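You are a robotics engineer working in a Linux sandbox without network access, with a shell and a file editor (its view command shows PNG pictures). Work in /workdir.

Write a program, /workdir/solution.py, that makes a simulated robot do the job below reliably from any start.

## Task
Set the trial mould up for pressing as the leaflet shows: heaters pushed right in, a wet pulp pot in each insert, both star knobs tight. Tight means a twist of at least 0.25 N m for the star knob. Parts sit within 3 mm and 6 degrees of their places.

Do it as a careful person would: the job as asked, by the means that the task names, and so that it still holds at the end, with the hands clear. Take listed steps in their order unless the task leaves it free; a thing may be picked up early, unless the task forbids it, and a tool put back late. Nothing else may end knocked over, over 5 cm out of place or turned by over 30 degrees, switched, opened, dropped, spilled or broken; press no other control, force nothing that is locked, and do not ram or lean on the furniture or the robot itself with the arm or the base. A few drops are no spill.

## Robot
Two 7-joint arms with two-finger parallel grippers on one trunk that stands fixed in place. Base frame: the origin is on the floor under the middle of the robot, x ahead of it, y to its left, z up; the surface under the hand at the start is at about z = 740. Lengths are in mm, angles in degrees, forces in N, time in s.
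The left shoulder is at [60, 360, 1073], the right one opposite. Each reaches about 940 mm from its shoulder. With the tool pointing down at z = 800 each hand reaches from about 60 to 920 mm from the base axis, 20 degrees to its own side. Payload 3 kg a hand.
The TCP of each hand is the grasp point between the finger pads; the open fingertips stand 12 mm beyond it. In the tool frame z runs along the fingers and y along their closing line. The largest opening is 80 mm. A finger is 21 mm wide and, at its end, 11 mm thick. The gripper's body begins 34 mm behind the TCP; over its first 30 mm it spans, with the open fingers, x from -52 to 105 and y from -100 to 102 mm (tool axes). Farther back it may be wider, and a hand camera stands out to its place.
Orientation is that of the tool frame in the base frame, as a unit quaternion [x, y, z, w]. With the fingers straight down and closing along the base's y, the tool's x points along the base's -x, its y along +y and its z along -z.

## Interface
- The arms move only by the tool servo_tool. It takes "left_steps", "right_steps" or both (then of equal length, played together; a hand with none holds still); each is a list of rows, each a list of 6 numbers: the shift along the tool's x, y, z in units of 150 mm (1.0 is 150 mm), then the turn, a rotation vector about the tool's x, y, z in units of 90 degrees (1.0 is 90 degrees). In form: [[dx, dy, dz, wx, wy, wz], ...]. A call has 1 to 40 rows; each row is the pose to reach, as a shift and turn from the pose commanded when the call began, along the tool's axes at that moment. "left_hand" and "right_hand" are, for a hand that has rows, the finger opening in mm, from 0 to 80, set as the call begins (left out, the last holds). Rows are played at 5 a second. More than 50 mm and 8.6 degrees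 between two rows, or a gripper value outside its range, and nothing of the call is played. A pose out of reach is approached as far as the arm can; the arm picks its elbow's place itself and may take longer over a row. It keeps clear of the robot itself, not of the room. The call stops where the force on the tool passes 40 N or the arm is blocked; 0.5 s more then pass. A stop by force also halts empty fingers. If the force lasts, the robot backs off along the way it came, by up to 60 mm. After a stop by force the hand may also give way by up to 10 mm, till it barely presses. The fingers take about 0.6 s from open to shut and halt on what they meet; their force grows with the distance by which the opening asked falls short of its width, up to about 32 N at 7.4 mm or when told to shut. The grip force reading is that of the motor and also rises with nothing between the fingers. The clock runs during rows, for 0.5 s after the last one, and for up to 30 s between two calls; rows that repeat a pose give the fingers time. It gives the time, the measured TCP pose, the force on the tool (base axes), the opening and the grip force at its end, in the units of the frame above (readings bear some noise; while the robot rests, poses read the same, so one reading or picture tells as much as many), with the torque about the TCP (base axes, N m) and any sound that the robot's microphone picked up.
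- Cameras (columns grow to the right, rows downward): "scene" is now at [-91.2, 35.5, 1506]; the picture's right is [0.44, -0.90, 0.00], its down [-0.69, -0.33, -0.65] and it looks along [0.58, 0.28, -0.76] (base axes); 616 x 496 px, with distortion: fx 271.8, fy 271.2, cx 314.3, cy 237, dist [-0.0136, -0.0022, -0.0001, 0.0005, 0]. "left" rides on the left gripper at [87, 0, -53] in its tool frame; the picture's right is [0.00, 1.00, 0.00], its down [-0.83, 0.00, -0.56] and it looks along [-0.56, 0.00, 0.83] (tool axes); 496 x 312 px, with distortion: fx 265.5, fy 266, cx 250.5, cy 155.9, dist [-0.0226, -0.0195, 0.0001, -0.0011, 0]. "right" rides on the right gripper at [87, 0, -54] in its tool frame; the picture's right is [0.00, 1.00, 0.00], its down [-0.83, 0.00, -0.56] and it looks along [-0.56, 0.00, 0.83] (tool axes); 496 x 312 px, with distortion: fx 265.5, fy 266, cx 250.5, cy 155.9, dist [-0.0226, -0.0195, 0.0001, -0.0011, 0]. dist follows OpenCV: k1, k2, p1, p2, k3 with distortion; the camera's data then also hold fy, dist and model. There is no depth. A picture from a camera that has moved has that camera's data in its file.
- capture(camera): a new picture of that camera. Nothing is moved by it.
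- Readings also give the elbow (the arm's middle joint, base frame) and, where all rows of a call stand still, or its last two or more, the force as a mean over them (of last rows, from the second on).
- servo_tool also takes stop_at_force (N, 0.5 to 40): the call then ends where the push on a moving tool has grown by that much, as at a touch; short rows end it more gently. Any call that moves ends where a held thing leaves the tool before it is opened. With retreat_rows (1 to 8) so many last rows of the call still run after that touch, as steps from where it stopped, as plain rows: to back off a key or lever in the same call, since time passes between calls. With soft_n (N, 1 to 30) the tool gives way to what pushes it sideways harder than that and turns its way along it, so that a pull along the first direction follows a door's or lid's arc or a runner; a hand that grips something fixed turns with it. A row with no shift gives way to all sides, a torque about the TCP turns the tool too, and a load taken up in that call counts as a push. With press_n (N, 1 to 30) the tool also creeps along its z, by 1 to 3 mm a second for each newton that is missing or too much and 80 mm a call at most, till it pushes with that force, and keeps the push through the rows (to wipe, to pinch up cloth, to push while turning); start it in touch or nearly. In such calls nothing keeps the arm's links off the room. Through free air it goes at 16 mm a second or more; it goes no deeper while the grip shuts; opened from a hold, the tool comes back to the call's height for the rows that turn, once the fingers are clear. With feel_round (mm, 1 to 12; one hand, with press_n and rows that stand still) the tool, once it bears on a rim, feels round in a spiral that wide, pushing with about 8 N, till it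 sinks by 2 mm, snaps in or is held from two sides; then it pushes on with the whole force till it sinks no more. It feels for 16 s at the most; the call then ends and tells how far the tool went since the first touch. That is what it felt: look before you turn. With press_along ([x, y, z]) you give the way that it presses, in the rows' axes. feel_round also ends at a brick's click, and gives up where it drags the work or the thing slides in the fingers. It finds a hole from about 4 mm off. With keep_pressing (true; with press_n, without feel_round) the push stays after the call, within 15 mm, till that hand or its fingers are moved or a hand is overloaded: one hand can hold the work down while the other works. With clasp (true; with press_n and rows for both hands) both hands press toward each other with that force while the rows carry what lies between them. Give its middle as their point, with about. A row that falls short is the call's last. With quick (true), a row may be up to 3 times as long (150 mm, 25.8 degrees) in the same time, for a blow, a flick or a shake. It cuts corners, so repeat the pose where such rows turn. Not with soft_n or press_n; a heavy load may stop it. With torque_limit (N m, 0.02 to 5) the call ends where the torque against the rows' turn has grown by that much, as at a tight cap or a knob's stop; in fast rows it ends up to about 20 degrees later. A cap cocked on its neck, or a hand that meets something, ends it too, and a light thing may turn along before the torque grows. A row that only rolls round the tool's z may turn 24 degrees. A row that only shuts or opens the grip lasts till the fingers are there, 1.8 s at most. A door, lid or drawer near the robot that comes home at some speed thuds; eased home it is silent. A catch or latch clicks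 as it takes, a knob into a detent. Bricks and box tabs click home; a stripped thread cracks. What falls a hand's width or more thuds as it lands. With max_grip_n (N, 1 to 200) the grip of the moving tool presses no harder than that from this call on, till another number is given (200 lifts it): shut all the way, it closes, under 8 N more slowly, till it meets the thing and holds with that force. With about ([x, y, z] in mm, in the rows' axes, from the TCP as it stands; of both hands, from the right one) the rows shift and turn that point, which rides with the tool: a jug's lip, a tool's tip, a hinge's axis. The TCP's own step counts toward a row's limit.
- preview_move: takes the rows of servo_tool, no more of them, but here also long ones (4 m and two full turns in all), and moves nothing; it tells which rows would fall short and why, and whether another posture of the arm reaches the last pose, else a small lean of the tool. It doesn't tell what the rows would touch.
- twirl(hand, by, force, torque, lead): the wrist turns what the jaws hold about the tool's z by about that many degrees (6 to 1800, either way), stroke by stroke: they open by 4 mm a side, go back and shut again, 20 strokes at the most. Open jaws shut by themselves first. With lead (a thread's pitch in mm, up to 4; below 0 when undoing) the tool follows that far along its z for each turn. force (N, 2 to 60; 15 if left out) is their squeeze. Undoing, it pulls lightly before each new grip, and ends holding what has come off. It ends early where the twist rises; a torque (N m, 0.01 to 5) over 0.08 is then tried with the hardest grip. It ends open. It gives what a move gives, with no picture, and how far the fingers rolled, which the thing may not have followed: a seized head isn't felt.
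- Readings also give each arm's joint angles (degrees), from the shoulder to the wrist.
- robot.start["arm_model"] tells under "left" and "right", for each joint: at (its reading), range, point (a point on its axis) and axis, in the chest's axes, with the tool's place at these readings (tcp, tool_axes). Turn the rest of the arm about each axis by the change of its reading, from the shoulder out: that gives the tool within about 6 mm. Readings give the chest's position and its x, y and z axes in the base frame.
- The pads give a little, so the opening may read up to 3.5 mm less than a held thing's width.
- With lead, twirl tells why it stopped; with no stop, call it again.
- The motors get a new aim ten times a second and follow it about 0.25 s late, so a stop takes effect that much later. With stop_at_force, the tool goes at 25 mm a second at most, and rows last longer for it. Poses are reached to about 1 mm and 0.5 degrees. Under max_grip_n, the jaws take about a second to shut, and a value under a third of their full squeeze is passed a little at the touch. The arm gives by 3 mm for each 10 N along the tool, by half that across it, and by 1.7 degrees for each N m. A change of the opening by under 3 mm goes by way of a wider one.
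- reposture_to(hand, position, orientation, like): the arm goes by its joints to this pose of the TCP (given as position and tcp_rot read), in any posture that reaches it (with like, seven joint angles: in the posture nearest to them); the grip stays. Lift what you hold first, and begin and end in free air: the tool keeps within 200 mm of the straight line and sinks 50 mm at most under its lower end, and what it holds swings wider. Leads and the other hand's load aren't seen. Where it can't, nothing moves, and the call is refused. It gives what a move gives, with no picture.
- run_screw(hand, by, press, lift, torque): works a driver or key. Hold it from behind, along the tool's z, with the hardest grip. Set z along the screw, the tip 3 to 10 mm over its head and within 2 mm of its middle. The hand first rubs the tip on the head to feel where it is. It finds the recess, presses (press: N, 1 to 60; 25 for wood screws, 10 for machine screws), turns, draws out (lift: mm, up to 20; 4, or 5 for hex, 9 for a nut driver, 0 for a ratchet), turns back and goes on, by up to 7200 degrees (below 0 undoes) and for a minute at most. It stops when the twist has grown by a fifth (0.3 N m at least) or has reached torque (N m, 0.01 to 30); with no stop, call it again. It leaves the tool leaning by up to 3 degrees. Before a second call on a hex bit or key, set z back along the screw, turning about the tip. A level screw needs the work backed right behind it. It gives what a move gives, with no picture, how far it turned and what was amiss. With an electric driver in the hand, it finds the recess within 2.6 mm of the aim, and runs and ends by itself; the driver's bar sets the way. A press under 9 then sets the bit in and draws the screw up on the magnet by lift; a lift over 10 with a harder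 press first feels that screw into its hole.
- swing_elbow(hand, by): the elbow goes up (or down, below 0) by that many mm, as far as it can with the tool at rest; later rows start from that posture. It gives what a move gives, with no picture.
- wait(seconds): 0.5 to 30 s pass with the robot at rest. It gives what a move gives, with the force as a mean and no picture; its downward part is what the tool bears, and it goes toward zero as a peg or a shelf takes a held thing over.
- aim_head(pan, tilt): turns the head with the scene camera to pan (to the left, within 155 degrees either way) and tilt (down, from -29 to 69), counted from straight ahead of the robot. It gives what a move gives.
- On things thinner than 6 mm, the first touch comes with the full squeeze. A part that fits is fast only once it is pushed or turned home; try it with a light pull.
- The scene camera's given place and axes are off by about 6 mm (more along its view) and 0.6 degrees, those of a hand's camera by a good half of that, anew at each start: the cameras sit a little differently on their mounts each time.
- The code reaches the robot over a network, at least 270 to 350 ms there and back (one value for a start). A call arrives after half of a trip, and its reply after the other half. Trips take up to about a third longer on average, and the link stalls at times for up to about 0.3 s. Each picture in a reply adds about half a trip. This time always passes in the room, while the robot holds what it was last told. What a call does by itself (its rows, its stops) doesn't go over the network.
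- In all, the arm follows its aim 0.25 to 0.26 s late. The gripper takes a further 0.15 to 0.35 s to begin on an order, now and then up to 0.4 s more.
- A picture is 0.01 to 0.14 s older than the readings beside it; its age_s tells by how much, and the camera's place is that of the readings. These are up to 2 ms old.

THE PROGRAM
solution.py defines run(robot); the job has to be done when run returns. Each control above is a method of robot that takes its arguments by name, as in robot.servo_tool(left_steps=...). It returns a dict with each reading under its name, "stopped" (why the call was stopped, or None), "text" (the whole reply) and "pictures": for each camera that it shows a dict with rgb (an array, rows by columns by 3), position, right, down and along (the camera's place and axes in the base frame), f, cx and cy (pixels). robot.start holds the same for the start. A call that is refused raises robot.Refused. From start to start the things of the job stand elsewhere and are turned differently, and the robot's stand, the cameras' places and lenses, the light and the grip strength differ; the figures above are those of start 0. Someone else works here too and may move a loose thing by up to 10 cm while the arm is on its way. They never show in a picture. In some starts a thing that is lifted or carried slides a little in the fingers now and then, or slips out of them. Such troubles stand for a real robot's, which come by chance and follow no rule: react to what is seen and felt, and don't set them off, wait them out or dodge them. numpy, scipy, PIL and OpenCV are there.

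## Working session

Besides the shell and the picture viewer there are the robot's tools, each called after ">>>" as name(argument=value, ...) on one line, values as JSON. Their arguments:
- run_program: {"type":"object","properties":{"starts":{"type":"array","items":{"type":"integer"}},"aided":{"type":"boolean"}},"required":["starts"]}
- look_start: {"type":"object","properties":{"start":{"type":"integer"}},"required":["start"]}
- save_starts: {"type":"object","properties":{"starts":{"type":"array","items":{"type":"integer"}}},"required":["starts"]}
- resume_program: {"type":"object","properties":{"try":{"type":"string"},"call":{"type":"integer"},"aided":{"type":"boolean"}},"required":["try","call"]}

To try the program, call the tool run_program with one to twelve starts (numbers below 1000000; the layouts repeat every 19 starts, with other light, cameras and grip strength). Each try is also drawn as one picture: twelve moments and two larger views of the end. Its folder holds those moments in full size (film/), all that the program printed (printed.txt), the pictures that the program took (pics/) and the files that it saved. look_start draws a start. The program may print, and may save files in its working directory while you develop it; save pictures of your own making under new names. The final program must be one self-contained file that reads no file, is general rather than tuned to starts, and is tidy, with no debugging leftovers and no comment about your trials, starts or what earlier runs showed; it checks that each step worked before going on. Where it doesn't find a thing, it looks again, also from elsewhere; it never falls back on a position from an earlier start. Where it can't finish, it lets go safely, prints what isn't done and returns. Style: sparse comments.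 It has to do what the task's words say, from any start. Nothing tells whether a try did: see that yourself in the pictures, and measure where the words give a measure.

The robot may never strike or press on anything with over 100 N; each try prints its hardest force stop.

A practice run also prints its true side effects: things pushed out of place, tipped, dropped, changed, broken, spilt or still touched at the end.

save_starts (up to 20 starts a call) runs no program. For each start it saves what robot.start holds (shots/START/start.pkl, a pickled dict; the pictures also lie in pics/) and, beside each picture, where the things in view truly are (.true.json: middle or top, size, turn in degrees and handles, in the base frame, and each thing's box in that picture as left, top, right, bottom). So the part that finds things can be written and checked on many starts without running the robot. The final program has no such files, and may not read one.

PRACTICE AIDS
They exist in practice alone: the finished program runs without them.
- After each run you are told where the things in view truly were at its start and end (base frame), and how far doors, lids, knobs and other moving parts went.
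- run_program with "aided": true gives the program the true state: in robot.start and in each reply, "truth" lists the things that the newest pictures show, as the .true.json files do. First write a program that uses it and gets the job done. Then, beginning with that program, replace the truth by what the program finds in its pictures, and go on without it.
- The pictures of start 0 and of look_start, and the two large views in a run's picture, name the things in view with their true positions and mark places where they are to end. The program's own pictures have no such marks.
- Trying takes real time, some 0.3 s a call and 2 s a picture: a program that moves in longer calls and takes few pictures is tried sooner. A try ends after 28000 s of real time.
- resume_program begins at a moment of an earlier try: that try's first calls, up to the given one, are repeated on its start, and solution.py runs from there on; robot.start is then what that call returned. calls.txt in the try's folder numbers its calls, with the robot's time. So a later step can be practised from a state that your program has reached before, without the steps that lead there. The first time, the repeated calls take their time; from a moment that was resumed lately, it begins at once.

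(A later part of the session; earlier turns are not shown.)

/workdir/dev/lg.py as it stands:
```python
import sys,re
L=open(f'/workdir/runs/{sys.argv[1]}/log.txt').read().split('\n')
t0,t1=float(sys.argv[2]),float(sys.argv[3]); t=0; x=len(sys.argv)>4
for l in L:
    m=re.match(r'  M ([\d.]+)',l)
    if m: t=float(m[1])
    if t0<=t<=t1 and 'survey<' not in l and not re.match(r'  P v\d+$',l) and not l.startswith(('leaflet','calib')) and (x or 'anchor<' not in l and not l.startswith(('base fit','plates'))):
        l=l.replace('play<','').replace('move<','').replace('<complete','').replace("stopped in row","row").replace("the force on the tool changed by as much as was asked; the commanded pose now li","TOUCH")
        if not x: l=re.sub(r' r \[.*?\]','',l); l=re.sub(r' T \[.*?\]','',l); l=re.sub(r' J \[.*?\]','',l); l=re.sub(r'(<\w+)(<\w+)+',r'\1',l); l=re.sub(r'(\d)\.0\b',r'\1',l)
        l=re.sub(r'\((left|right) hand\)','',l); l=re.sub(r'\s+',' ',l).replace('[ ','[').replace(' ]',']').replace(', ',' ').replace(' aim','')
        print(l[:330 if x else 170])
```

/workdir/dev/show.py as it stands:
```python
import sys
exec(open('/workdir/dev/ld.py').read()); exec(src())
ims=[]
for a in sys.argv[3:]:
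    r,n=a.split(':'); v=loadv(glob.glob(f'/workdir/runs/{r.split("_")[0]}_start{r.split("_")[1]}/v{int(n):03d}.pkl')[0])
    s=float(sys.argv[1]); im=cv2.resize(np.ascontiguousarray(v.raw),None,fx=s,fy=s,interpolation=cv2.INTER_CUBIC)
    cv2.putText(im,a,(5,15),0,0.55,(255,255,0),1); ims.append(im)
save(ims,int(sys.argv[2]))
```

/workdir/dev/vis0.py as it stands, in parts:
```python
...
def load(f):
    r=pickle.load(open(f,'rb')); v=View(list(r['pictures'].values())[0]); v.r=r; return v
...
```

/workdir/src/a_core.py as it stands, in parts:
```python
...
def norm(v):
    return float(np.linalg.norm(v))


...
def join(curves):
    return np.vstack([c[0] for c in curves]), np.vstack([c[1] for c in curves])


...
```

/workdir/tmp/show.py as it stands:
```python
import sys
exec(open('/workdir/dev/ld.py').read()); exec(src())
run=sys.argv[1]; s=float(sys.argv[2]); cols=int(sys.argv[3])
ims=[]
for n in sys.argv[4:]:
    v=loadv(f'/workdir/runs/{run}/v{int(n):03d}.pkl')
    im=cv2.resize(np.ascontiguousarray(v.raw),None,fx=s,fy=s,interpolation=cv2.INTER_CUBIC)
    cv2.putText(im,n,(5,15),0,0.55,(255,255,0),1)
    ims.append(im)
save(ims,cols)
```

```bash
cd /workdir && ls runs | tail -20; python3 dev/lg.py 024_start32 285 620 | cut -c1-175 | head -150
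```

```text
020_start27
020_start28
021_start19
021_start21
021_start22
021_start27
022_start19
022_start21
022_start27
023_start29
023_start30
023_start31
023_start32
023_start33
023_start35
023_start36
023_start37
024_start20
024_start32
024_start35
 M 291.4 l travel<park [392. 650. 980.] -0 0 0 d [0. -2.7 1.] F [0.2 1.1 -0.5] w 0.1 24.9 
 P v040 r knob [497 -316 749] y-172 t0
 P v042 sensor [663 -324 759] y37 t0
 P v044 sleeve [633 -64 758] y-179 t0
 P v046 insert [521 -45 760] y143 t0
 P v048 cradle [367 -24 752] y-72 t0
BENCH [504.2 149.99 0.] 0 [('heater' [394 -141 764] -44 0 0) ('heater' [300 23 764] 9 0 0) ('sensor' [662 -325 740] 0 0 0) ('insert' [338 535 740] 0 0 0) ('insert' [520 -
STEP 1 heater (-63 0 764)
 M 330.6 r travel<park [400. -500. 980.] -0 0 0 d [-3.2 -21.7 -1.6] F [0.1 -0.7 0.6] w 19.8 0 
 M 335.7 l travel<view_base [429.2 150. 895.] 0 0 0 d [-0.7 -1.3 -0.3] F [0.6 1.2 -0.2] w 79.8 0.1 
misplaced heater []
jutting 0
grasp left heater [300.11 22.71 767.5 9.02 0. 0.] 0 2
 M 339.5 l travel<pick [300.1 22.7 815.5] 9 0 0 d [0.1 0.9 1.8] F [0.1 -0.5 -0.5] w 36.5 0 
 P v050 heater [333 27 764] y-74 t101
sight heater [301.13 16.62 756.62] [1.02 -6.09 -7.38] 0.59 [17.04 -10.37 0.]
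grasp left heater [300.53 16.43 760.06 17.04 10.37 0.] 0 21
 M 342.3 l travel<pick [292.3 13.9 807.3] 17 10 0 d [0.2 -0.2 0.7] F [-0.1 1 -0.1] w 36.5 0 
 P v051 heater [333 27 764] y-74 t101
sight heater [301.4 16.84 755.77] [0.27 0.22 -0.85] 0.59 [17.08 -11.03 0.]
grasp left heater [300.76 16.64 759.21 17.08 11.03 0.] 0 3
 M 344.5 l glide<pick [293.7 14.5 796.9] 17 11 0 d [0.6 -0.3 -0.7] F [-0.3 1 -0.7] w 36.5 0.1 
 M 347.5 l touch<pick [300.8 16.6 759.2] 17 11 0 d [1. -1.9 2.2] F [-0.3 -0.1 0.5] w 36.5 0.1 ['row 9 : TOUCH']
SETBACK grasp failed
 M 349.1 l glide<pick [292. 13.9 806.3] 17 11 0 d [-0.6 -0.7 -1.5] F [0.6 -0.1 0] w 36.5 0 
grasp left heater [300.56 17.34 761.66 14.75 11.27 -11.78] 0 19
 M 352.1 l travel<pick [289. 24.2 807.7] 15 11 -12 d [0.6 -1.3 -0.9] F [-0.2 -1.1 0] w 36.5 0.1 
 P v052 heater [333 27 764] y-75 t101
sight heater [299.37 15.9 755.84] [-2.03 -0.93 0.07] 0.56 [16.72 -10.26 0.]
grasp left heater [298.57 16.42 761.57 14.56 10.48 -11.81] 0 21
 M 354.4 l glide<pick [289.9 22.1 798.5] 15 10 -12 d [-0.2 0.5 -1.3] F [-0.5 -0.3 -0.1] w 36.5 0 
 M 357.3 l touch<pick [298.6 16.4 761.6] 15 10 -12 d [-0.1 2.2 3.7] F [1.9 -0.1 0.5] w 36.5 0 ['row 9 : TOUCH']
SETBACK grasp failed
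 M 358.9 l glide<pick [287.7 23.6 807.8] 15 10 -12 d [0.4 -0.8 -0.9] F [0.3 0.5 -0.1] w 36.5 0.1 
grasp left heater [298.99 15.03 761.57 18.89 10.48 11.81] 0 21
 M 362.1 l travel<pick [293.9 3.1 807.8] 19 10 12 d [-0.9 1. 0.3] F [-0.1 0.6 0.3] w 36.5 0.1 
sight heater [300.78 17.79 756.02] [1.41 1.89 0.18] 0.58 [16.37 -10.85 0.]
grasp left heater [300.36 16.92 761.64 18.67 11.09 11.78] 0 23
 M 364.5 l glide<pick [295.8 7.3 798.5] 19 11 12 d [0.5 -1.1 -0.8] F [0 0.2 -0.2] w 36.5 0.1 
 M 367.3 l touch<pick [300.4 16.9 761.6] 19 11 12 d [0.2 -1.2 4.4] F [0.7 0.7 0.5] w 36.5 0.1 ['row 9 : TOUCH']
SETBACK grasp failed
 M 368.9 l glide<pick [294.7 4.8 807.8] 19 11 12 d [-0.3 -0.7 -1.6] F [-0.9 0.2 0] w 36.5 0 
grasp left heater [300.14 17.61 759.45 16.37 10.85 0.] 0 41
 M 371.7 l travel<pick [291.5 15.1 806.6] 16 11 0 d [1.3 -0.7 -1.1] F [1.3 -0.9 -0.6] w 36.5 0 
 P v054 heater [333 27 763] y-76 t101
sight heater [303.67 17.86 752.28] [2.89 0.06 -3.74] 0.6 [16.12 -11.82 0.]
grasp left heater [302.98 17.66 755.71 16.12 11.82 0.] 0 46
 M 374.4 l glide<pick [295.4 15.5 793.3] 16 12 0 d [0.8 -0.2 -0.6] F [0 0.2 -0.3] w 36.5 0.2 
 M 377.3 l touch<pick [303. 17.7 755.7] 16 12 0 d [-0.5 -0.3 4.7] F [1 0.1 0.6] w 36.3 0 ['row 9 : TOUCH']
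SETBACK grasp failed
 M 379 l glide<pick [293.5 14.9 802.7] 16 12 0 d [0.8 1.4 0.6] F [0.2 -0.4 -0.2] w 36.3 0 
grasp left heater [302.79 18.36 761.75 13.63 12.08 -11.74] 0 59
 M 381.8 l travel<pick [290.8 25.3 807.7] 14 12 -12 d [0.6 -0.9 -0.5] F [-0.8 -0.3 0] w 36.3 0.1 
 P v055 heater [333 27 763] y-76 t101
sight heater [299.71 15.5 756.23] [-3.96 -2.36 3.95] 0.53 [16.16 -10.51 0.]
grasp left heater [298.91 16.03 761.6 13.94 10.74 -11.8] 0 63
 M 384.2 l glide<pick [290.1 21.8 798.5] 14 11 -12 d [-0.3 1.8 0.2] F [-0.1 -0.5 0] w 36.3 0 
 M 387.1 l touch<pick [298.9 16. 761.6] 14 11 -12 d [-0.4 0.9 4.8] F [0.9 0.3 1.6] w 36.3 0.4 ['row 9 : TOUCH']
SETBACK grasp failed
 M 388.7 l glide<pick [287.9 23.2 807.8] 14 11 -12 d [-1.6 0.2 -2.1] F [-0.3 -0.3 -0.6] w 36.3 0.1 
grasp left heater [299.31 14.63 761.6 18.38 10.74 11.8] 0 61
 M 391.9 l travel<pick [293.9 2.7 807.8] 18 11 12 d [0.4 1.4 -0.8] F [-0.2 -1.1 0.3] w 36.3 0.1 
sight heater [299.82 17.97 756.07] [0.11 2.47 -0.16] 0.58 [16.18 -10.73 0.]
SETBACK the heater can't be taken up
 M 394.4 l glide<rise [293.9 2.7 857.8] 18 11 12 d [0.8 -0.6 -0.6] F [0.4 0.3 0.7] w 36.3 0 
 M 403.2 l travel<park [392. 650. 980.] -0 0 0 d [0.3 0.3 1.4] F [0.4 0 0.4] w 36.3 0.1 
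 P v057 lp pot [401 321 756] y-122 t0
 P v058 block [395 -260 749] y-90 t0
BENCH [504.29 149.38 0.] 0 [('heater' [388 -150 764] -49 0 0) ('heater' [300 17 764] 18 0 0) ('sensor' [662 -324 740] 0 0 0) ('insert' [521 -46 740] 0 0 0) ('insert' [318
STEP 1 heater (-63 0 764)
 M 441 r travel<park [400. -500. 980.] -0 0 0 d [-1.7 -20.3 -0.2] F [-1.4 -1.1 -0.1] w 20 0 
 M 447 l travel<view_base [429.3 149.4 895.] 0 0 0 d [-1.6 0.8 -0.9] F [-0.1 0.3 0.4] w 79.7 0 
misplaced heater []
jutting 0
grasp left heater [299.93 17.11 767.5 17.91 0. 0.] 0 2
 M 451 l travel<pick [299.9 17.1 815.5] 18 0 0 d [0.9 -0.7 -2.1] F [-0.3 0.4 0] w 35.8 0.1 
 P v070 heater [333 27 763] y-76 t101
sight heater [300.14 17. 756.07] [0.21 -0.11 -7.93] 0.66 [16.21 -10.26 0.]
grasp left heater [299.75 16.13 761.57 18.38 10.49 11.81] 0 83
 M 453.9 l travel<pick [294.5 4.2 807.8] 18 10 12 d [0.3 -0.9 -1.1] F [-0.5 0.5 -0.4] w 35.8 0.1 
 P v071 heater [333 27 763] y-76 t101
sight heater [300.28 17.12 755.87] [0.15 0.13 -0.2] 0.6 [16.07 -10.56 0.]
grasp left heater [299.88 16.25 761.61 18.31 10.79 11.79] 0 61
 M 456.2 l glide<pick [295.5 6.7 798.5] 18 11 12 d [0.8 -1.5 0.2] F [-0.1 -0.4 -0.2] w 35.8 0 
 M 459.1 l touch<pick [299.9 16.3 761.6] 18 11 12 d [-0.1 -1.4 3.4] F [-0.8 -0.3 0.5] w 35.8 0.1 ['row 9 : TOUCH']
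SETBACK grasp failed
 M 460.7 l glide<pick [294.4 4.3 807.8] 18 11 12 d [-0.8 1.2 0.1] F [0.5 -0.2 -0.3] w 35.8 0 
grasp left heater [299.67 16.95 759.31 -163.93 -10.56 0.] 0 66
 M 467.6 l travel<pick [291.6 13.4 810.] -144 -8 1 d [0.7 -0.9 0.5] F [-0.7 -0.2 -0.2] w 35.8 0.1 
 M 469.3 l travel<pick [291.2 14.5 806.5] -164 -11 0 d [0.9 0.3 -0.8] F [0.8 0.2 0.5] w 35.8 0.1 
 P v072 heater [333 27 763] y-76 t101
sight heater [301.55 17.89 756.08] [1.27 0.76 0.22] 0.63 [18.4 -7.92 0.]
grasp left heater [301.09 17.73 759.55 -161.6 -7.92 0.] 0 71
 M 471.4 l glide<pick [296.1 16.1 797.6] -162 -8 0 d [0.2 1.4 -0.1] F [0.2 0.1 -0.6] w 35.8 0.1 
 M 474.2 l touch<pick [301.1 17.7 759.5] -162 -8 0 d [1.3 0.1 0.7] F [-0.6 0.3 1.5] w 35.9 0.1 
 M 476.2 l grip<pick [301.1 17.7 759.5] -162 -8 0 d [1.3 -0.3 1.] F [0.9 -1.7 0.3] w 16.6 31.7 
 P v073 heater [333 28 764] y-75 t101
set down heater [504. 400. 752.92 18.4 0. 0.] [504.83 400.28 748.87] 198.3953241013877 0
 M 484 l travel<set_down [480.6 355.9 825.5] -2 -1 0 d [-0.6 -0.5 0.5] F [0.3 -0.2 -1.1] w 16.5 32.3 
 M 486.1 l travel<set_down [504. 400. 770.9] 18 0 0 d [0.2 -0.2 -1.5] F [-0.5 -0.1 -0.6] w 16.5 31.9 
 M 488.7 l touch<set_down [504. 400. 746.9] 18 0 0 d [0.9 1.1 5.8] F [-0.2 0.1 0.1] w 16.5 31.5 ['row 9 : TOUCH']
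 M 490.7 l set_fingers<release [504. 400. 752.7] 18 0 0 d [0.9 1. 0.] F [1.1 -0.3 0.2] w 35.5 0 
 M 492.2 l glide<rise [504. 400. 800.9] 18 0 0 d [0.1 0.7 1.1] F [0.3 -0.8 -0.3] w 35.5 0 
grasp left heater [504.83 400.28 753.5 -161.6 -0. 0.] 0 8
 M 498.9 l travel<pick [504.7 400.2 810.] -141 0 0 d [-0.2 0.4 -0.6] F [-0.7 -0.2 0.2] w 35.5 0.1 
 M 500.6 l travel<pick [504.8 400.3 801.5] -162 0 0 d [-0.1 1.1 -1.6] F [0.1 0 -0.1] w 35.5 0.1 
 P v074 heater [472 390 748] y109 t88
sight heater [506.29 400.82 748.34] [1.45 0.55 -0.53] 0.78 [-162.13 2.56 0.]
grasp left heater [506.14 400.78 753.96 -162.13 -2.56 0.] 0 11
 M 502.7 l glide<pick [504.5 400.2 792.3] -162 -3 0 d [-1. -0.1 0.3] F [-0.3 0 -0.5] w 35.5 0.1 
 M 505.4 l touch<pick [506.1 400.8 754.] -162 -3 0 d [0.1 0.9 0.4] F [0.6 -0.4 -0.6] w 35.5 0.1 
 M 507.4 l grip<pick [506.1 400.8 754.] -162 -3 0 d [0.1 0.6 0.4] F [0.2 -0.7 0.6] w 16.5 32.7 
 P v075 heater [472 390 748] y109 t88
 M 514.7 l travel<present [440.6 149.9 900.] -0 0 0 d [1.1 -0.3 0.4] F [0 -1.4 -0.8] w 16.4 32.1 
 P v076 heater [477 151 893] y-89 t86
 M 517.7 l travel<fit_heater [361.8 148.9 804.9] 0 0 0 d [1. 0.1 1.3] F [-0.5 0.6 -0.3] w 16.4 32.5 
 M 520.1 l touch<fit_heater [361.8 148.9 769.9] 0 0 0 d [-1.3 -0.5 -1.4] F [0 0.3 -0.4] w 16.4 31.8 
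 M 522.3 l touch<fit_heater [383.8 148.9 769.9] 0 0 0 d [-13. 0.9 -0.1] F [-0.8 -0.6 0.5] w 16.4 32.4 ['row 6 : TOUCH']
 M 523.7 l glide<fit_heater [364.8 148.9 769.9] 0 0 0 d [0.2 -0.7 -0.] F [-0.3 -0.1 -1.7] w 16.4 32.3 
 M 524.7 l glide<fit_heater [364.8 148.9 772.9] 0 0 0 d [-0.2 -1.4 -0.6] F [0.9 0.3 -0.8] w 16.4 32.4 
 M 526.6 l touch<fit_heater [383.8 148.9 772.9] 0 0 0 d [-12.8 -0.3 -0.1] F [-1.1 0.4 -1.3] w 16.4 32 ['row 5 : TOUCH']
 M 527.8 l glide<fit_heater [365. 148.9 772.9] 0 0 0 d [1. -0.2 -0.2] F [-0.2 0 -0.5] w 16.4 32.3 
 M 529 l glide<fit_heater [364.8 148.9 766.9] 0 0 0 d [-0.7 -0.4 -0.6] F [-0.3 0.3 -0.8] w 16.4 31.4 
 M 531 l touch<fit_heater [383.8 148.9 766.9] 0 0 0 d [-13.1 0.2 -0.6] F [-1.1 -0.1 -0.6] w 16.4 32 ['row 5 : TOUCH']
 M 532.2 l glide<fit_heater [364.7 148.9 766.9] 0 0 0 d [0.4 0.7 0.6] F [0 -0.9 -0.8] w 16.4 32.2 
 M 533.5 l glide<fit_heater [364.8 151.9 769.9] 0 0 0 d [0.6 -0.2 1.5] F [0.7 -0.3 0] w 16.4 32.2 
 M 535.4 l touch<fit_heater [383.8 151.9 769.9] 0 0 0 d [-12.6 -0.7 0.6] F [-1.6 0.8 -0.1] w 16.4 32.3 ['row 5 : TOUCH']
 M 536.6 l glide<fit_heater [365.2 151.9 769.9] 0 0 0 d [-0.4 0.3 -0.7] F [-0.3 -0.2 -1] w 16.4 31.7 
 M 537.9 l glide<fit_heater [364.8 145.9 769.9] 0 0 0 d [-1.1 0.4 0.3] F [-1 -0.1 -0.9] w 16.4 32 
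 M 540 l touch<fit_heater [383.8 145.9 769.9] 0 0 0 d [-13.7 -0.7 -2.] F [-0.6 0.5 -0.3] w 16.4 32.3 ['row 6 : TOUCH']
 M 541.3 l glide<fit_heater [364.1 145.9 769.9] 0 0 0 d [1.9 0. 0.8] F [0.1 -0.1 -0.3] w 16.4 32 
 M 542.7 l glide<fit_heater [364.8 148.9 775.9] 0 0 0 d [2.1 -0.1 -1.8] F [-0.5 -0.9 -1.2] w 16.4 31.7 
 M 546.1 l touch<fit_heater [383.8 148.9 775.9] 0 0 0 d [-0. 0.6 -1.1] F [0.6 0.2 -0.8] w 16.4 31.7 ['row 11 : the force on the tool changed by as much as was asked; the 
 M 547.9 l touch<fit_heater [427.8 149. 769.9] 0 0 0 d [-35.6 1.4 3.2] F [4.3 0.4 -6] w 16.4 31.9 ['row 5 : TOUCH']
 M 550.2 l touch<fit_heater [361.8 148.9 769.9] 0 0 0 d [-0.7 0. -1.3] F [-0.3 0.5 -0.2] w 16.4 32.1 
SETBACK the heater sticks in its bore
 M 551.6 l glide<rise [361.8 148.9 819.9] 0 0 0 d [-2.6 -0.8 0.2] F [0.6 0.2 0] w 16.4 31.8 
set down heater [328. 336. 754.79 -44.89 0. 0.] [328.2 335.8 748.87] -44.89347355681781 0
 M 556.9 l travel<set_down [328. 336. 772.8] -45 0 0 d [-0.8 0.9 0.5] F [-0.1 0.9 0.1] w 16.4 31.9 
 M 559.4 l touch<set_down [328. 336. 748.8] -45 0 0 d [0.8 -0.9 5.7] F [-0.8 -1.1 -1.2] w 16.4 31.7 ['row 9 : TOUCH']
 M 561.3 l set_fingers<release [328. 336. 754.5] -45 0 0 d [0.8 -1. 0.] F [-0.4 -0.1 0.3] w 35.7 0.1 
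 M 562.7 l glide<rise [328. 336. 802.8] -45 0 0 d [-0.9 -0.4 1.5] F [0.2 -0.2 -0.5] w 35.7 0.2 
 M 567.6 l travel<park [392. 650. 980.] -0 0 0 d [-2.1 -1.2 0.6] F [0.1 -0.7 -0.1] w 35.7 0.1 
 P v078 heater [416 -168 748] y-136 t88
 P v086 d base [505 150 794] y-90 t0
BENCH [504.62 149.4 0.] 0.1 [('heater' [328 339 764] -44 0 0) ('heater' [388 -145 764] -50 0 0) ('sensor' [662 -323 740] 0 0 0) ('insert' [338 536 740] 0 0 0) ('insert' [
STEP 1 heater (-63 0 764)
 M 608.1 r travel<park [400. -500. 980.] -0 0 0 d [-3. -29.7 -1.9] F [-0.8 -0.5 -0.7] w 20.2 0.1 
 M 614.7 l travel<view_base [429.6 149.3 895.] 0 0 0 d [-1. -27.8 0.4] F [-0.2 0.3 -0.5] w 80.1 0 
misplaced heater []
```

```bash
cd /workdir && cat > tmp/h1.py <<'E'
import pickle,glob,numpy as np
np.set_printoptions(precision=1,suppress=True)
for d in sorted(glob.glob('runs/02[234]_*')):
    out=[]
    for f in sorted(glob.glob(d+'/v*.pkl')):
        v=pickle.load(open(f,'rb'))
        if v.get('load')=='heater' and v['truth']:
            p=v['measured'][0]; R=v['measured'][1]
            ts=[t for t in v['truth'] if 'heater' in t['name'] and 'cradle' not in t['name'] and np.linalg.norm(np.array(t['centre'])-p)<50]
            if ts:
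                t=ts[0]; out.append(f"{f[-8:-4]} z{p[2]:.0f} lean{v['aim'][3]:.0f} loc{(np.array(t['centre'])-p)@R} t{t['tilt']}")
    print(d); print('\n'.join('   '+o for o in out[:14]))
E
python3 tmp/h1.py
```

```text
runs/022_start19
   v014 z764 lean0 loc[-36.1   1.8   0. ] t90
   v015 z808 lean0 loc[-36.5  -0.3  -1.6] t90
   v018 z767 lean0 loc[-37.9   0.6   3.2] t91
   v019 z814 lean0 loc[-37.6  -0.9   2.4] t90
   v022 z764 lean0 loc[-35.8   0.6   0.1] t90
   v023 z809 lean0 loc[-35.3   0.5  -0.3] t90
runs/022_start21
   v014 z765 lean0 loc[-35.1   0.3   0.7] t90
   v015 z810 lean0 loc[-37.2   0.2  -0.2] t90
   v020 z764 lean0 loc[-35.1   1.2   0.1] t90
   v021 z809 lean0 loc[-35.7  -0.1   0.4] t90
   v024 z763 lean0 loc[-36.3   0.9  -1. ] t90
   v025 z807 lean0 loc[-34.6   0.2  -0.5] t90
runs/022_start27
   v014 z763 lean0 loc[-35.6   0.   -1.1] t90
   v015 z808 lean0 loc[-35.7   0.8  -0.1] t91
   v029 z764 lean0 loc[-34.8   0.5  -0.3] t90
   v030 z809 lean0 loc[-33.9   0.8  -0.2] t90
runs/023_start29
   v028 z765 lean0 loc[-35.    1.2   0.6] t90
   v029 z809 lean0 loc[-35.6   0.5   0.9] t91
   v032 z763 lean0 loc[-36.3  -0.   -0.6] t90
   v033 z808 lean0 loc[-34.7  -0.3  -0.6] t90
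   v036 z763 lean0 loc[-35.4   0.8  -1.2] t90
   v037 z809 lean0 loc[-34.7   0.4  -1.3] t90
runs/023_start30
   v014 z764 lean0 loc[-34.7   0.8   0.1] t90
   v015 z810 lean0 loc[-35.7   0.4   0.8] t90
   v018 z764 lean0 loc[-35.5   0.    0.4] t90
   v019 z812 lean0 loc[-35.4  -0.9   0.8] t90
   v038 z766 lean12 loc[-34.9   0.1   9.7] t90
runs/023_start31
   v014 z764 lean0 loc[-35.9   0.1  -0.5] t90
   v015 z808 lean0 loc[-36.3  -0.2   0.3] t90
   v018 z764 lean0 loc[-34.7   0.3  -0.4] t90
   v019 z809 lean0 loc[-35.7  -0.7  -0.2] t90
   v039 z764 lean0 loc[-34.9  -0.3  -0.1] t90
   v040 z810 lean0 loc[-34.8  -0.2   1.3] t90
runs/023_start32
   v014 z764 lean0 loc[-35.8  -0.2   0.3] t90
   v015 z810 lean0 loc[-35.7   0.1   0.2] t90
   v063 z764 lean0 loc[-46.    1.3  16.4] t88
   v064 z808 lean0 loc[-46.   -0.2  12. ] t93
runs/023_start33
   v014 z763 lean0 loc[-36.4   0.2  -0.7] t90
   v015 z809 lean0 loc[-34.8   1.6  -1.7] t90
   v018 z764 lean0 loc[-36.   -0.9   0.2] t90
   v019 z811 lean0 loc[-36.8   0.7   0.6] t90
   v024 z764 lean0 loc[-37.8   1.4   0.3] t90
   v025 z810 lean0 loc[-35.9  -0.4   0.2] t90
runs/023_start35
   v014 z764 lean0 loc[-34.5  -0.4   0.1] t90
   v015 z808 lean0 loc[-34.1   0.4  -0.8] t90
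   v018 z764 lean0 loc[-36.1  -0.7  -0.1] t90
   v019 z809 lean0 loc[-35.4   1.8  -0. ] t90
   v022 z763 lean0 loc[-36.6  -0.4  -0.7] t90
   v023 z809 lean0 loc[-36.6   0.4   1.4] t90
runs/023_start36
   v015 z764 lean0 loc[-35.6  -0.4   0.5] t90
   v016 z809 lean0 loc[-36.5  -0.9  -0.7] t90
   v034 z764 lean0 loc[-31.5   0.2  -0.4] t90
   v035 z808 lean0 loc[-31.1   0.7  -0.1] t90
   v040 z764 lean0 loc[-36.9  -0.3   0.3] t90
   v041 z807 lean0 loc[-36.7  -0.6  -0.6] t90
runs/023_start37
   v016 z764 lean0 loc[-37.    0.4   0.3] t90
   v017 z809 lean0 loc[-36.2   0.7   0.7] t90
   v020 z764 lean0 loc[-35.7   0.3   0.5] t90
   v021 z809 lean0 loc[-35.9   0.3  -1.2] t90
   v024 z766 lean0 loc[-35.5   0.8   2.1] t90
   v039 z765 lean0 loc[-41.7  -0.4   0.2] t100
   v040 z810 lean0 loc[-42.2  -0.7   0. ] t100
runs/024_start20
   v016 z765 lean0 loc[-36.5  -0.3   0.9] t91
   v017 z902 lean0 loc[-34.8   0.    0.6] t91
   v022 z766 lean0 loc[-35.   -0.2   1.6] t90
   v023 z900 lean0 loc[-35.6   0.4   4.3] t90
   v026 z765 lean0 loc[-36.2   0.2   0.9] t90
   v027 z902 lean0 loc[-35.1  -0.9   0.5] t90
runs/024_start32
   v016 z768 lean0 loc[-35.7   1.2   4. ] t90
   v017 z898 lean0 loc[-34.7   0.7   2.1] t90
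   v020 z766 lean0 loc[-34.1  -0.8   2.3] t90
   v021 z899 lean0 loc[-33.7  -0.6   1.3] t90
   v036 z764 lean0 loc[-39.4  -0.    0.1] t90
   v073 z760 lean-8 loc[32.6 -0.4  1.1] t101
   v075 z754 lean-3 loc[-36.3   0.3   4.9] t88
   v076 z900 lean0 loc[-35.3   1.6   7.4] t86
   v097 z753 lean-3 loc[-36.   -0.1   3.6] t88
   v098 z899 lean0 loc[-36.4   0.3   3.7] t90
   v114 z754 lean-3 loc[-34.5  -0.5   4.4] t88
   v115 z900 lean0 loc[-34.5   0.6   5.9] t88
runs/024_start35
   v014 z768 lean0 loc[-33.9  -0.2   4.2] t90
   v015 z902 lean0 loc[-36.2   0.4   5.6] t90
   v018 z767 lean0 loc[-34.8  -0.1   2.7] t90
   v019 z901 lean0 loc[-34.7   0.9   2.9] t90
   v022 z765 lean0 loc[-34.4   0.8   0.9] t90
   v023 z899 lean0 loc[-34.6   1.1   1.6] t90
```

```bash
cd /workdir && python3 - <<'E'
import pickle,glob
v=pickle.load(open('runs/024_start32/v076.pkl','rb'))
for t in v['truth']: print(t)
E
python3 dev/show.py 1.6 2 024_32:50 024_32:73 024_32:75 024_32:76
```

```text
{'name': 'cartridge heater', 'centre': [477.0, 151.0, 893.0], 'size': [18.0, 18.0, 96.0], 'yaw': -89.0, 'tilt': 86, 'foot_top_z': [879.0, 907.0]}
{'name': 'cavity insert', 'centre': [521.0, -45.0, 760.0], 'size': [52.0, 52.0, 40.0], 'yaw': 143.0, 'tilt': 0, 'foot_top_z': [740.0, 780.0]}
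{'name': 'wet pulp pot', 'centre': [401.0, 321.0, 756.0], 'size': [48.0, 48.0, 32.0], 'yaw': -122.0, 'tilt': 0, 'foot_top_z': [740.0, 772.0]}
{'name': 'cartridge heater', 'centre': [416.0, -168.0, 748.0], 'size': [18.0, 18.0, 96.0], 'yaw': -136.0, 'tilt': 88, 'foot_top_z': [735.0, 761.0]}
{'name': 'cavity insert', 'centre': [320.0, 443.0, 760.0], 'size': [52.0, 52.0, 40.0], 'yaw': 178.0, 'tilt': 0, 'foot_top_z': [740.0, 780.0]}
{'name': 'wet pulp pot', 'centre': [451.0, 476.0, 756.0], 'size': [48.0, 48.0, 32.0], 'yaw': -111.0, 'tilt': 0, 'foot_top_z': [740.0, 772.0]}
{'name': 'cartridge heater', 'centre': [477.0, 214.0, 764.0], 'size': [18.0, 18.0, 96.0], 'yaw': -90.0, 'tilt': 90, 'foot_top_z': [755.0, 773.0]}
{'name': 'cavity insert', 'centre': [339.0, 536.0, 760.0], 'size': [52.0, 52.0, 40.0], 'yaw': -123.0, 'tilt': 0, 'foot_top_z': [740.0, 780.0]}
{'name': 'wet pulp pot', 'centre': [464.0, 605.0, 756.0], 'size': [48.0, 48.0, 32.0], 'yaw': 138.0, 'tilt': 0, 'foot_top_z': [740.0, 772.0]}
{'name': 'heat sensor', 'centre': [663.0, -324.0, 759.0], 'size': [15.0, 15.0, 38.0], 'yaw': 37.0, 'tilt': 0, 'foot_top_z': [740.0, 778.0]}
{'name': 'punch plate', 'centre': [647.0, 513.0, 760.0], 'size': [252.0, 48.0, 39.0], 'yaw': -76.0, 'tilt': 0, 'foot_top_z': [740.0, 779.0]}
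{'name': 'stop sleeve', 'centre': [633.0, -64.0, 758.0], 'size': [25.0, 25.0, 36.0], 'yaw': -179.0, 'tilt': 0, 'foot_top_z': [740.0, 776.0]}
{'name': 'stop sleeve', 'centre': [607.0, -5.0, 758.0], 'size': [25.0, 25.0, 36.0], 'yaw': 21.0, 'tilt': 0, 'foot_top_z': [740.0, 776.0]}
{'name': 'star knob', 'centre': [497.0, -316.0, 749.0], 'size': [37.0, 37.0, 17.0], 'yaw': -172.0, 'tilt': 0, 'foot_top_z': [740.0, 757.0]}
{'name': 'star knob', 'centre': [704.0, -148.0, 749.0], 'size': [37.0, 37.0, 17.0], 'yaw': 87.0, 'tilt': 0, 'foot_top_z': [740.0, 757.0]}
{'name': 'mould base', 'centre': [505.0, 150.0, 794.0], 'size': [264.0, 108.0, 107.0], 'yaw': -90.0, 'tilt': 0, 'foot_top_z': [740.0, 847.0]}
```

View /workdir/tmp/m.png

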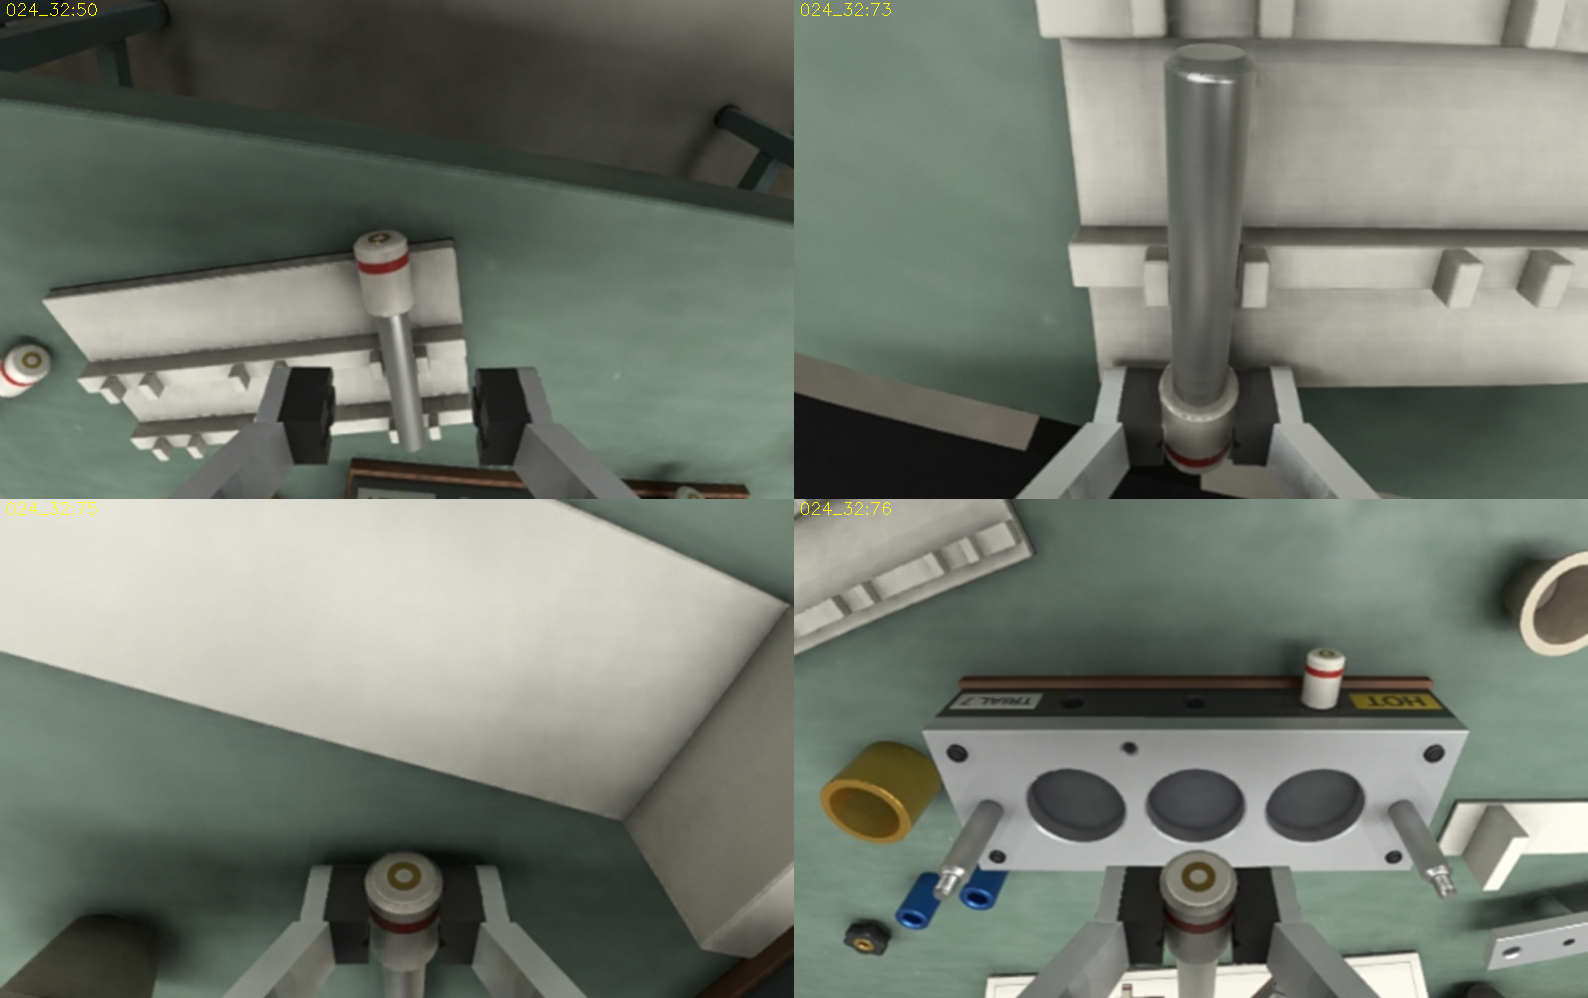

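```bash
cd /workdir && grep -n "STEP\|SETBACK" runs/024_start32/log.txt | cut -c1-100 | awk 'NR>24' | head -70; grep -c . runs/024_start32/log.txt
```

```text
650:STEP 5 insert (0.0, 0.0, 780.0)
677:STEP 6 insert (0.0, 64.0, 780.0)
701:STEP 7 pot (0.0, -64.0, 794.0)
723:STEP 8 pot (0.0, 0.0, 794.0)
745:STEP 9 pot (0.0, 64.0, 794.0)
767:STEP 10 sleeve (0.0, -110.0, 792.0)
778:SETBACK the sleeve slipped from the fingers
780:SETBACK the left arm stopped: stopped in row 1 (left hand): the held thing left the tool; the co
811:STEP 10 sleeve (0.0, -110.0, 792.0)
827:SETBACK the sleeve slipped from the fingers
859:STEP 10 sleeve (0.0, -110.0, 792.0)
869:STEP 11 sleeve (0.0, 110.0, 792.0)
877:SETBACK grasp failed
891:SETBACK grasp failed
900:SETBACK grasp failed
924:STEP 12 punch plate (0.0, 0.0, 838.0)
944:SETBACK the punch plate doesn't go home
983:STEP 12 punch plate (0.0, 0.0, 838.0)
1071:SETBACK the punch plate can't be taken up
1103:STEP 12 punch plate (0.0, 0.0, 838.0)
1180:SETBACK grasp failed
1182:SETBACK the punch plate can't be taken up
1214:STEP 12 punch plate (0.0, 0.0, 838.0)
1227:SETBACK grasp failed
1237:SETBACK grasp failed
1247:SETBACK grasp failed
1257:SETBACK grasp failed
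1267:SETBACK grasp failed
1277:SETBACK grasp failed
1279:SETBACK the punch plate can't be taken up
1311:STEP 12 punch plate (0.0, 0.0, 838.0)
1324:SETBACK grasp failed
1334:SETBACK grasp failed
1344:SETBACK grasp failed
1354:SETBACK grasp failed
1364:SETBACK grasp failed
1374:SETBACK grasp failed
1376:SETBACK the punch plate can't be taken up
1408:STEP 12 punch plate (0.0, 0.0, 838.0)
1421:SETBACK grasp failed
1431:SETBACK grasp failed
1441:SETBACK grasp failed
1451:SETBACK grasp failed
1461:SETBACK grasp failed
1471:SETBACK grasp failed
1473:SETBACK the punch plate can't be taken up
1476
```

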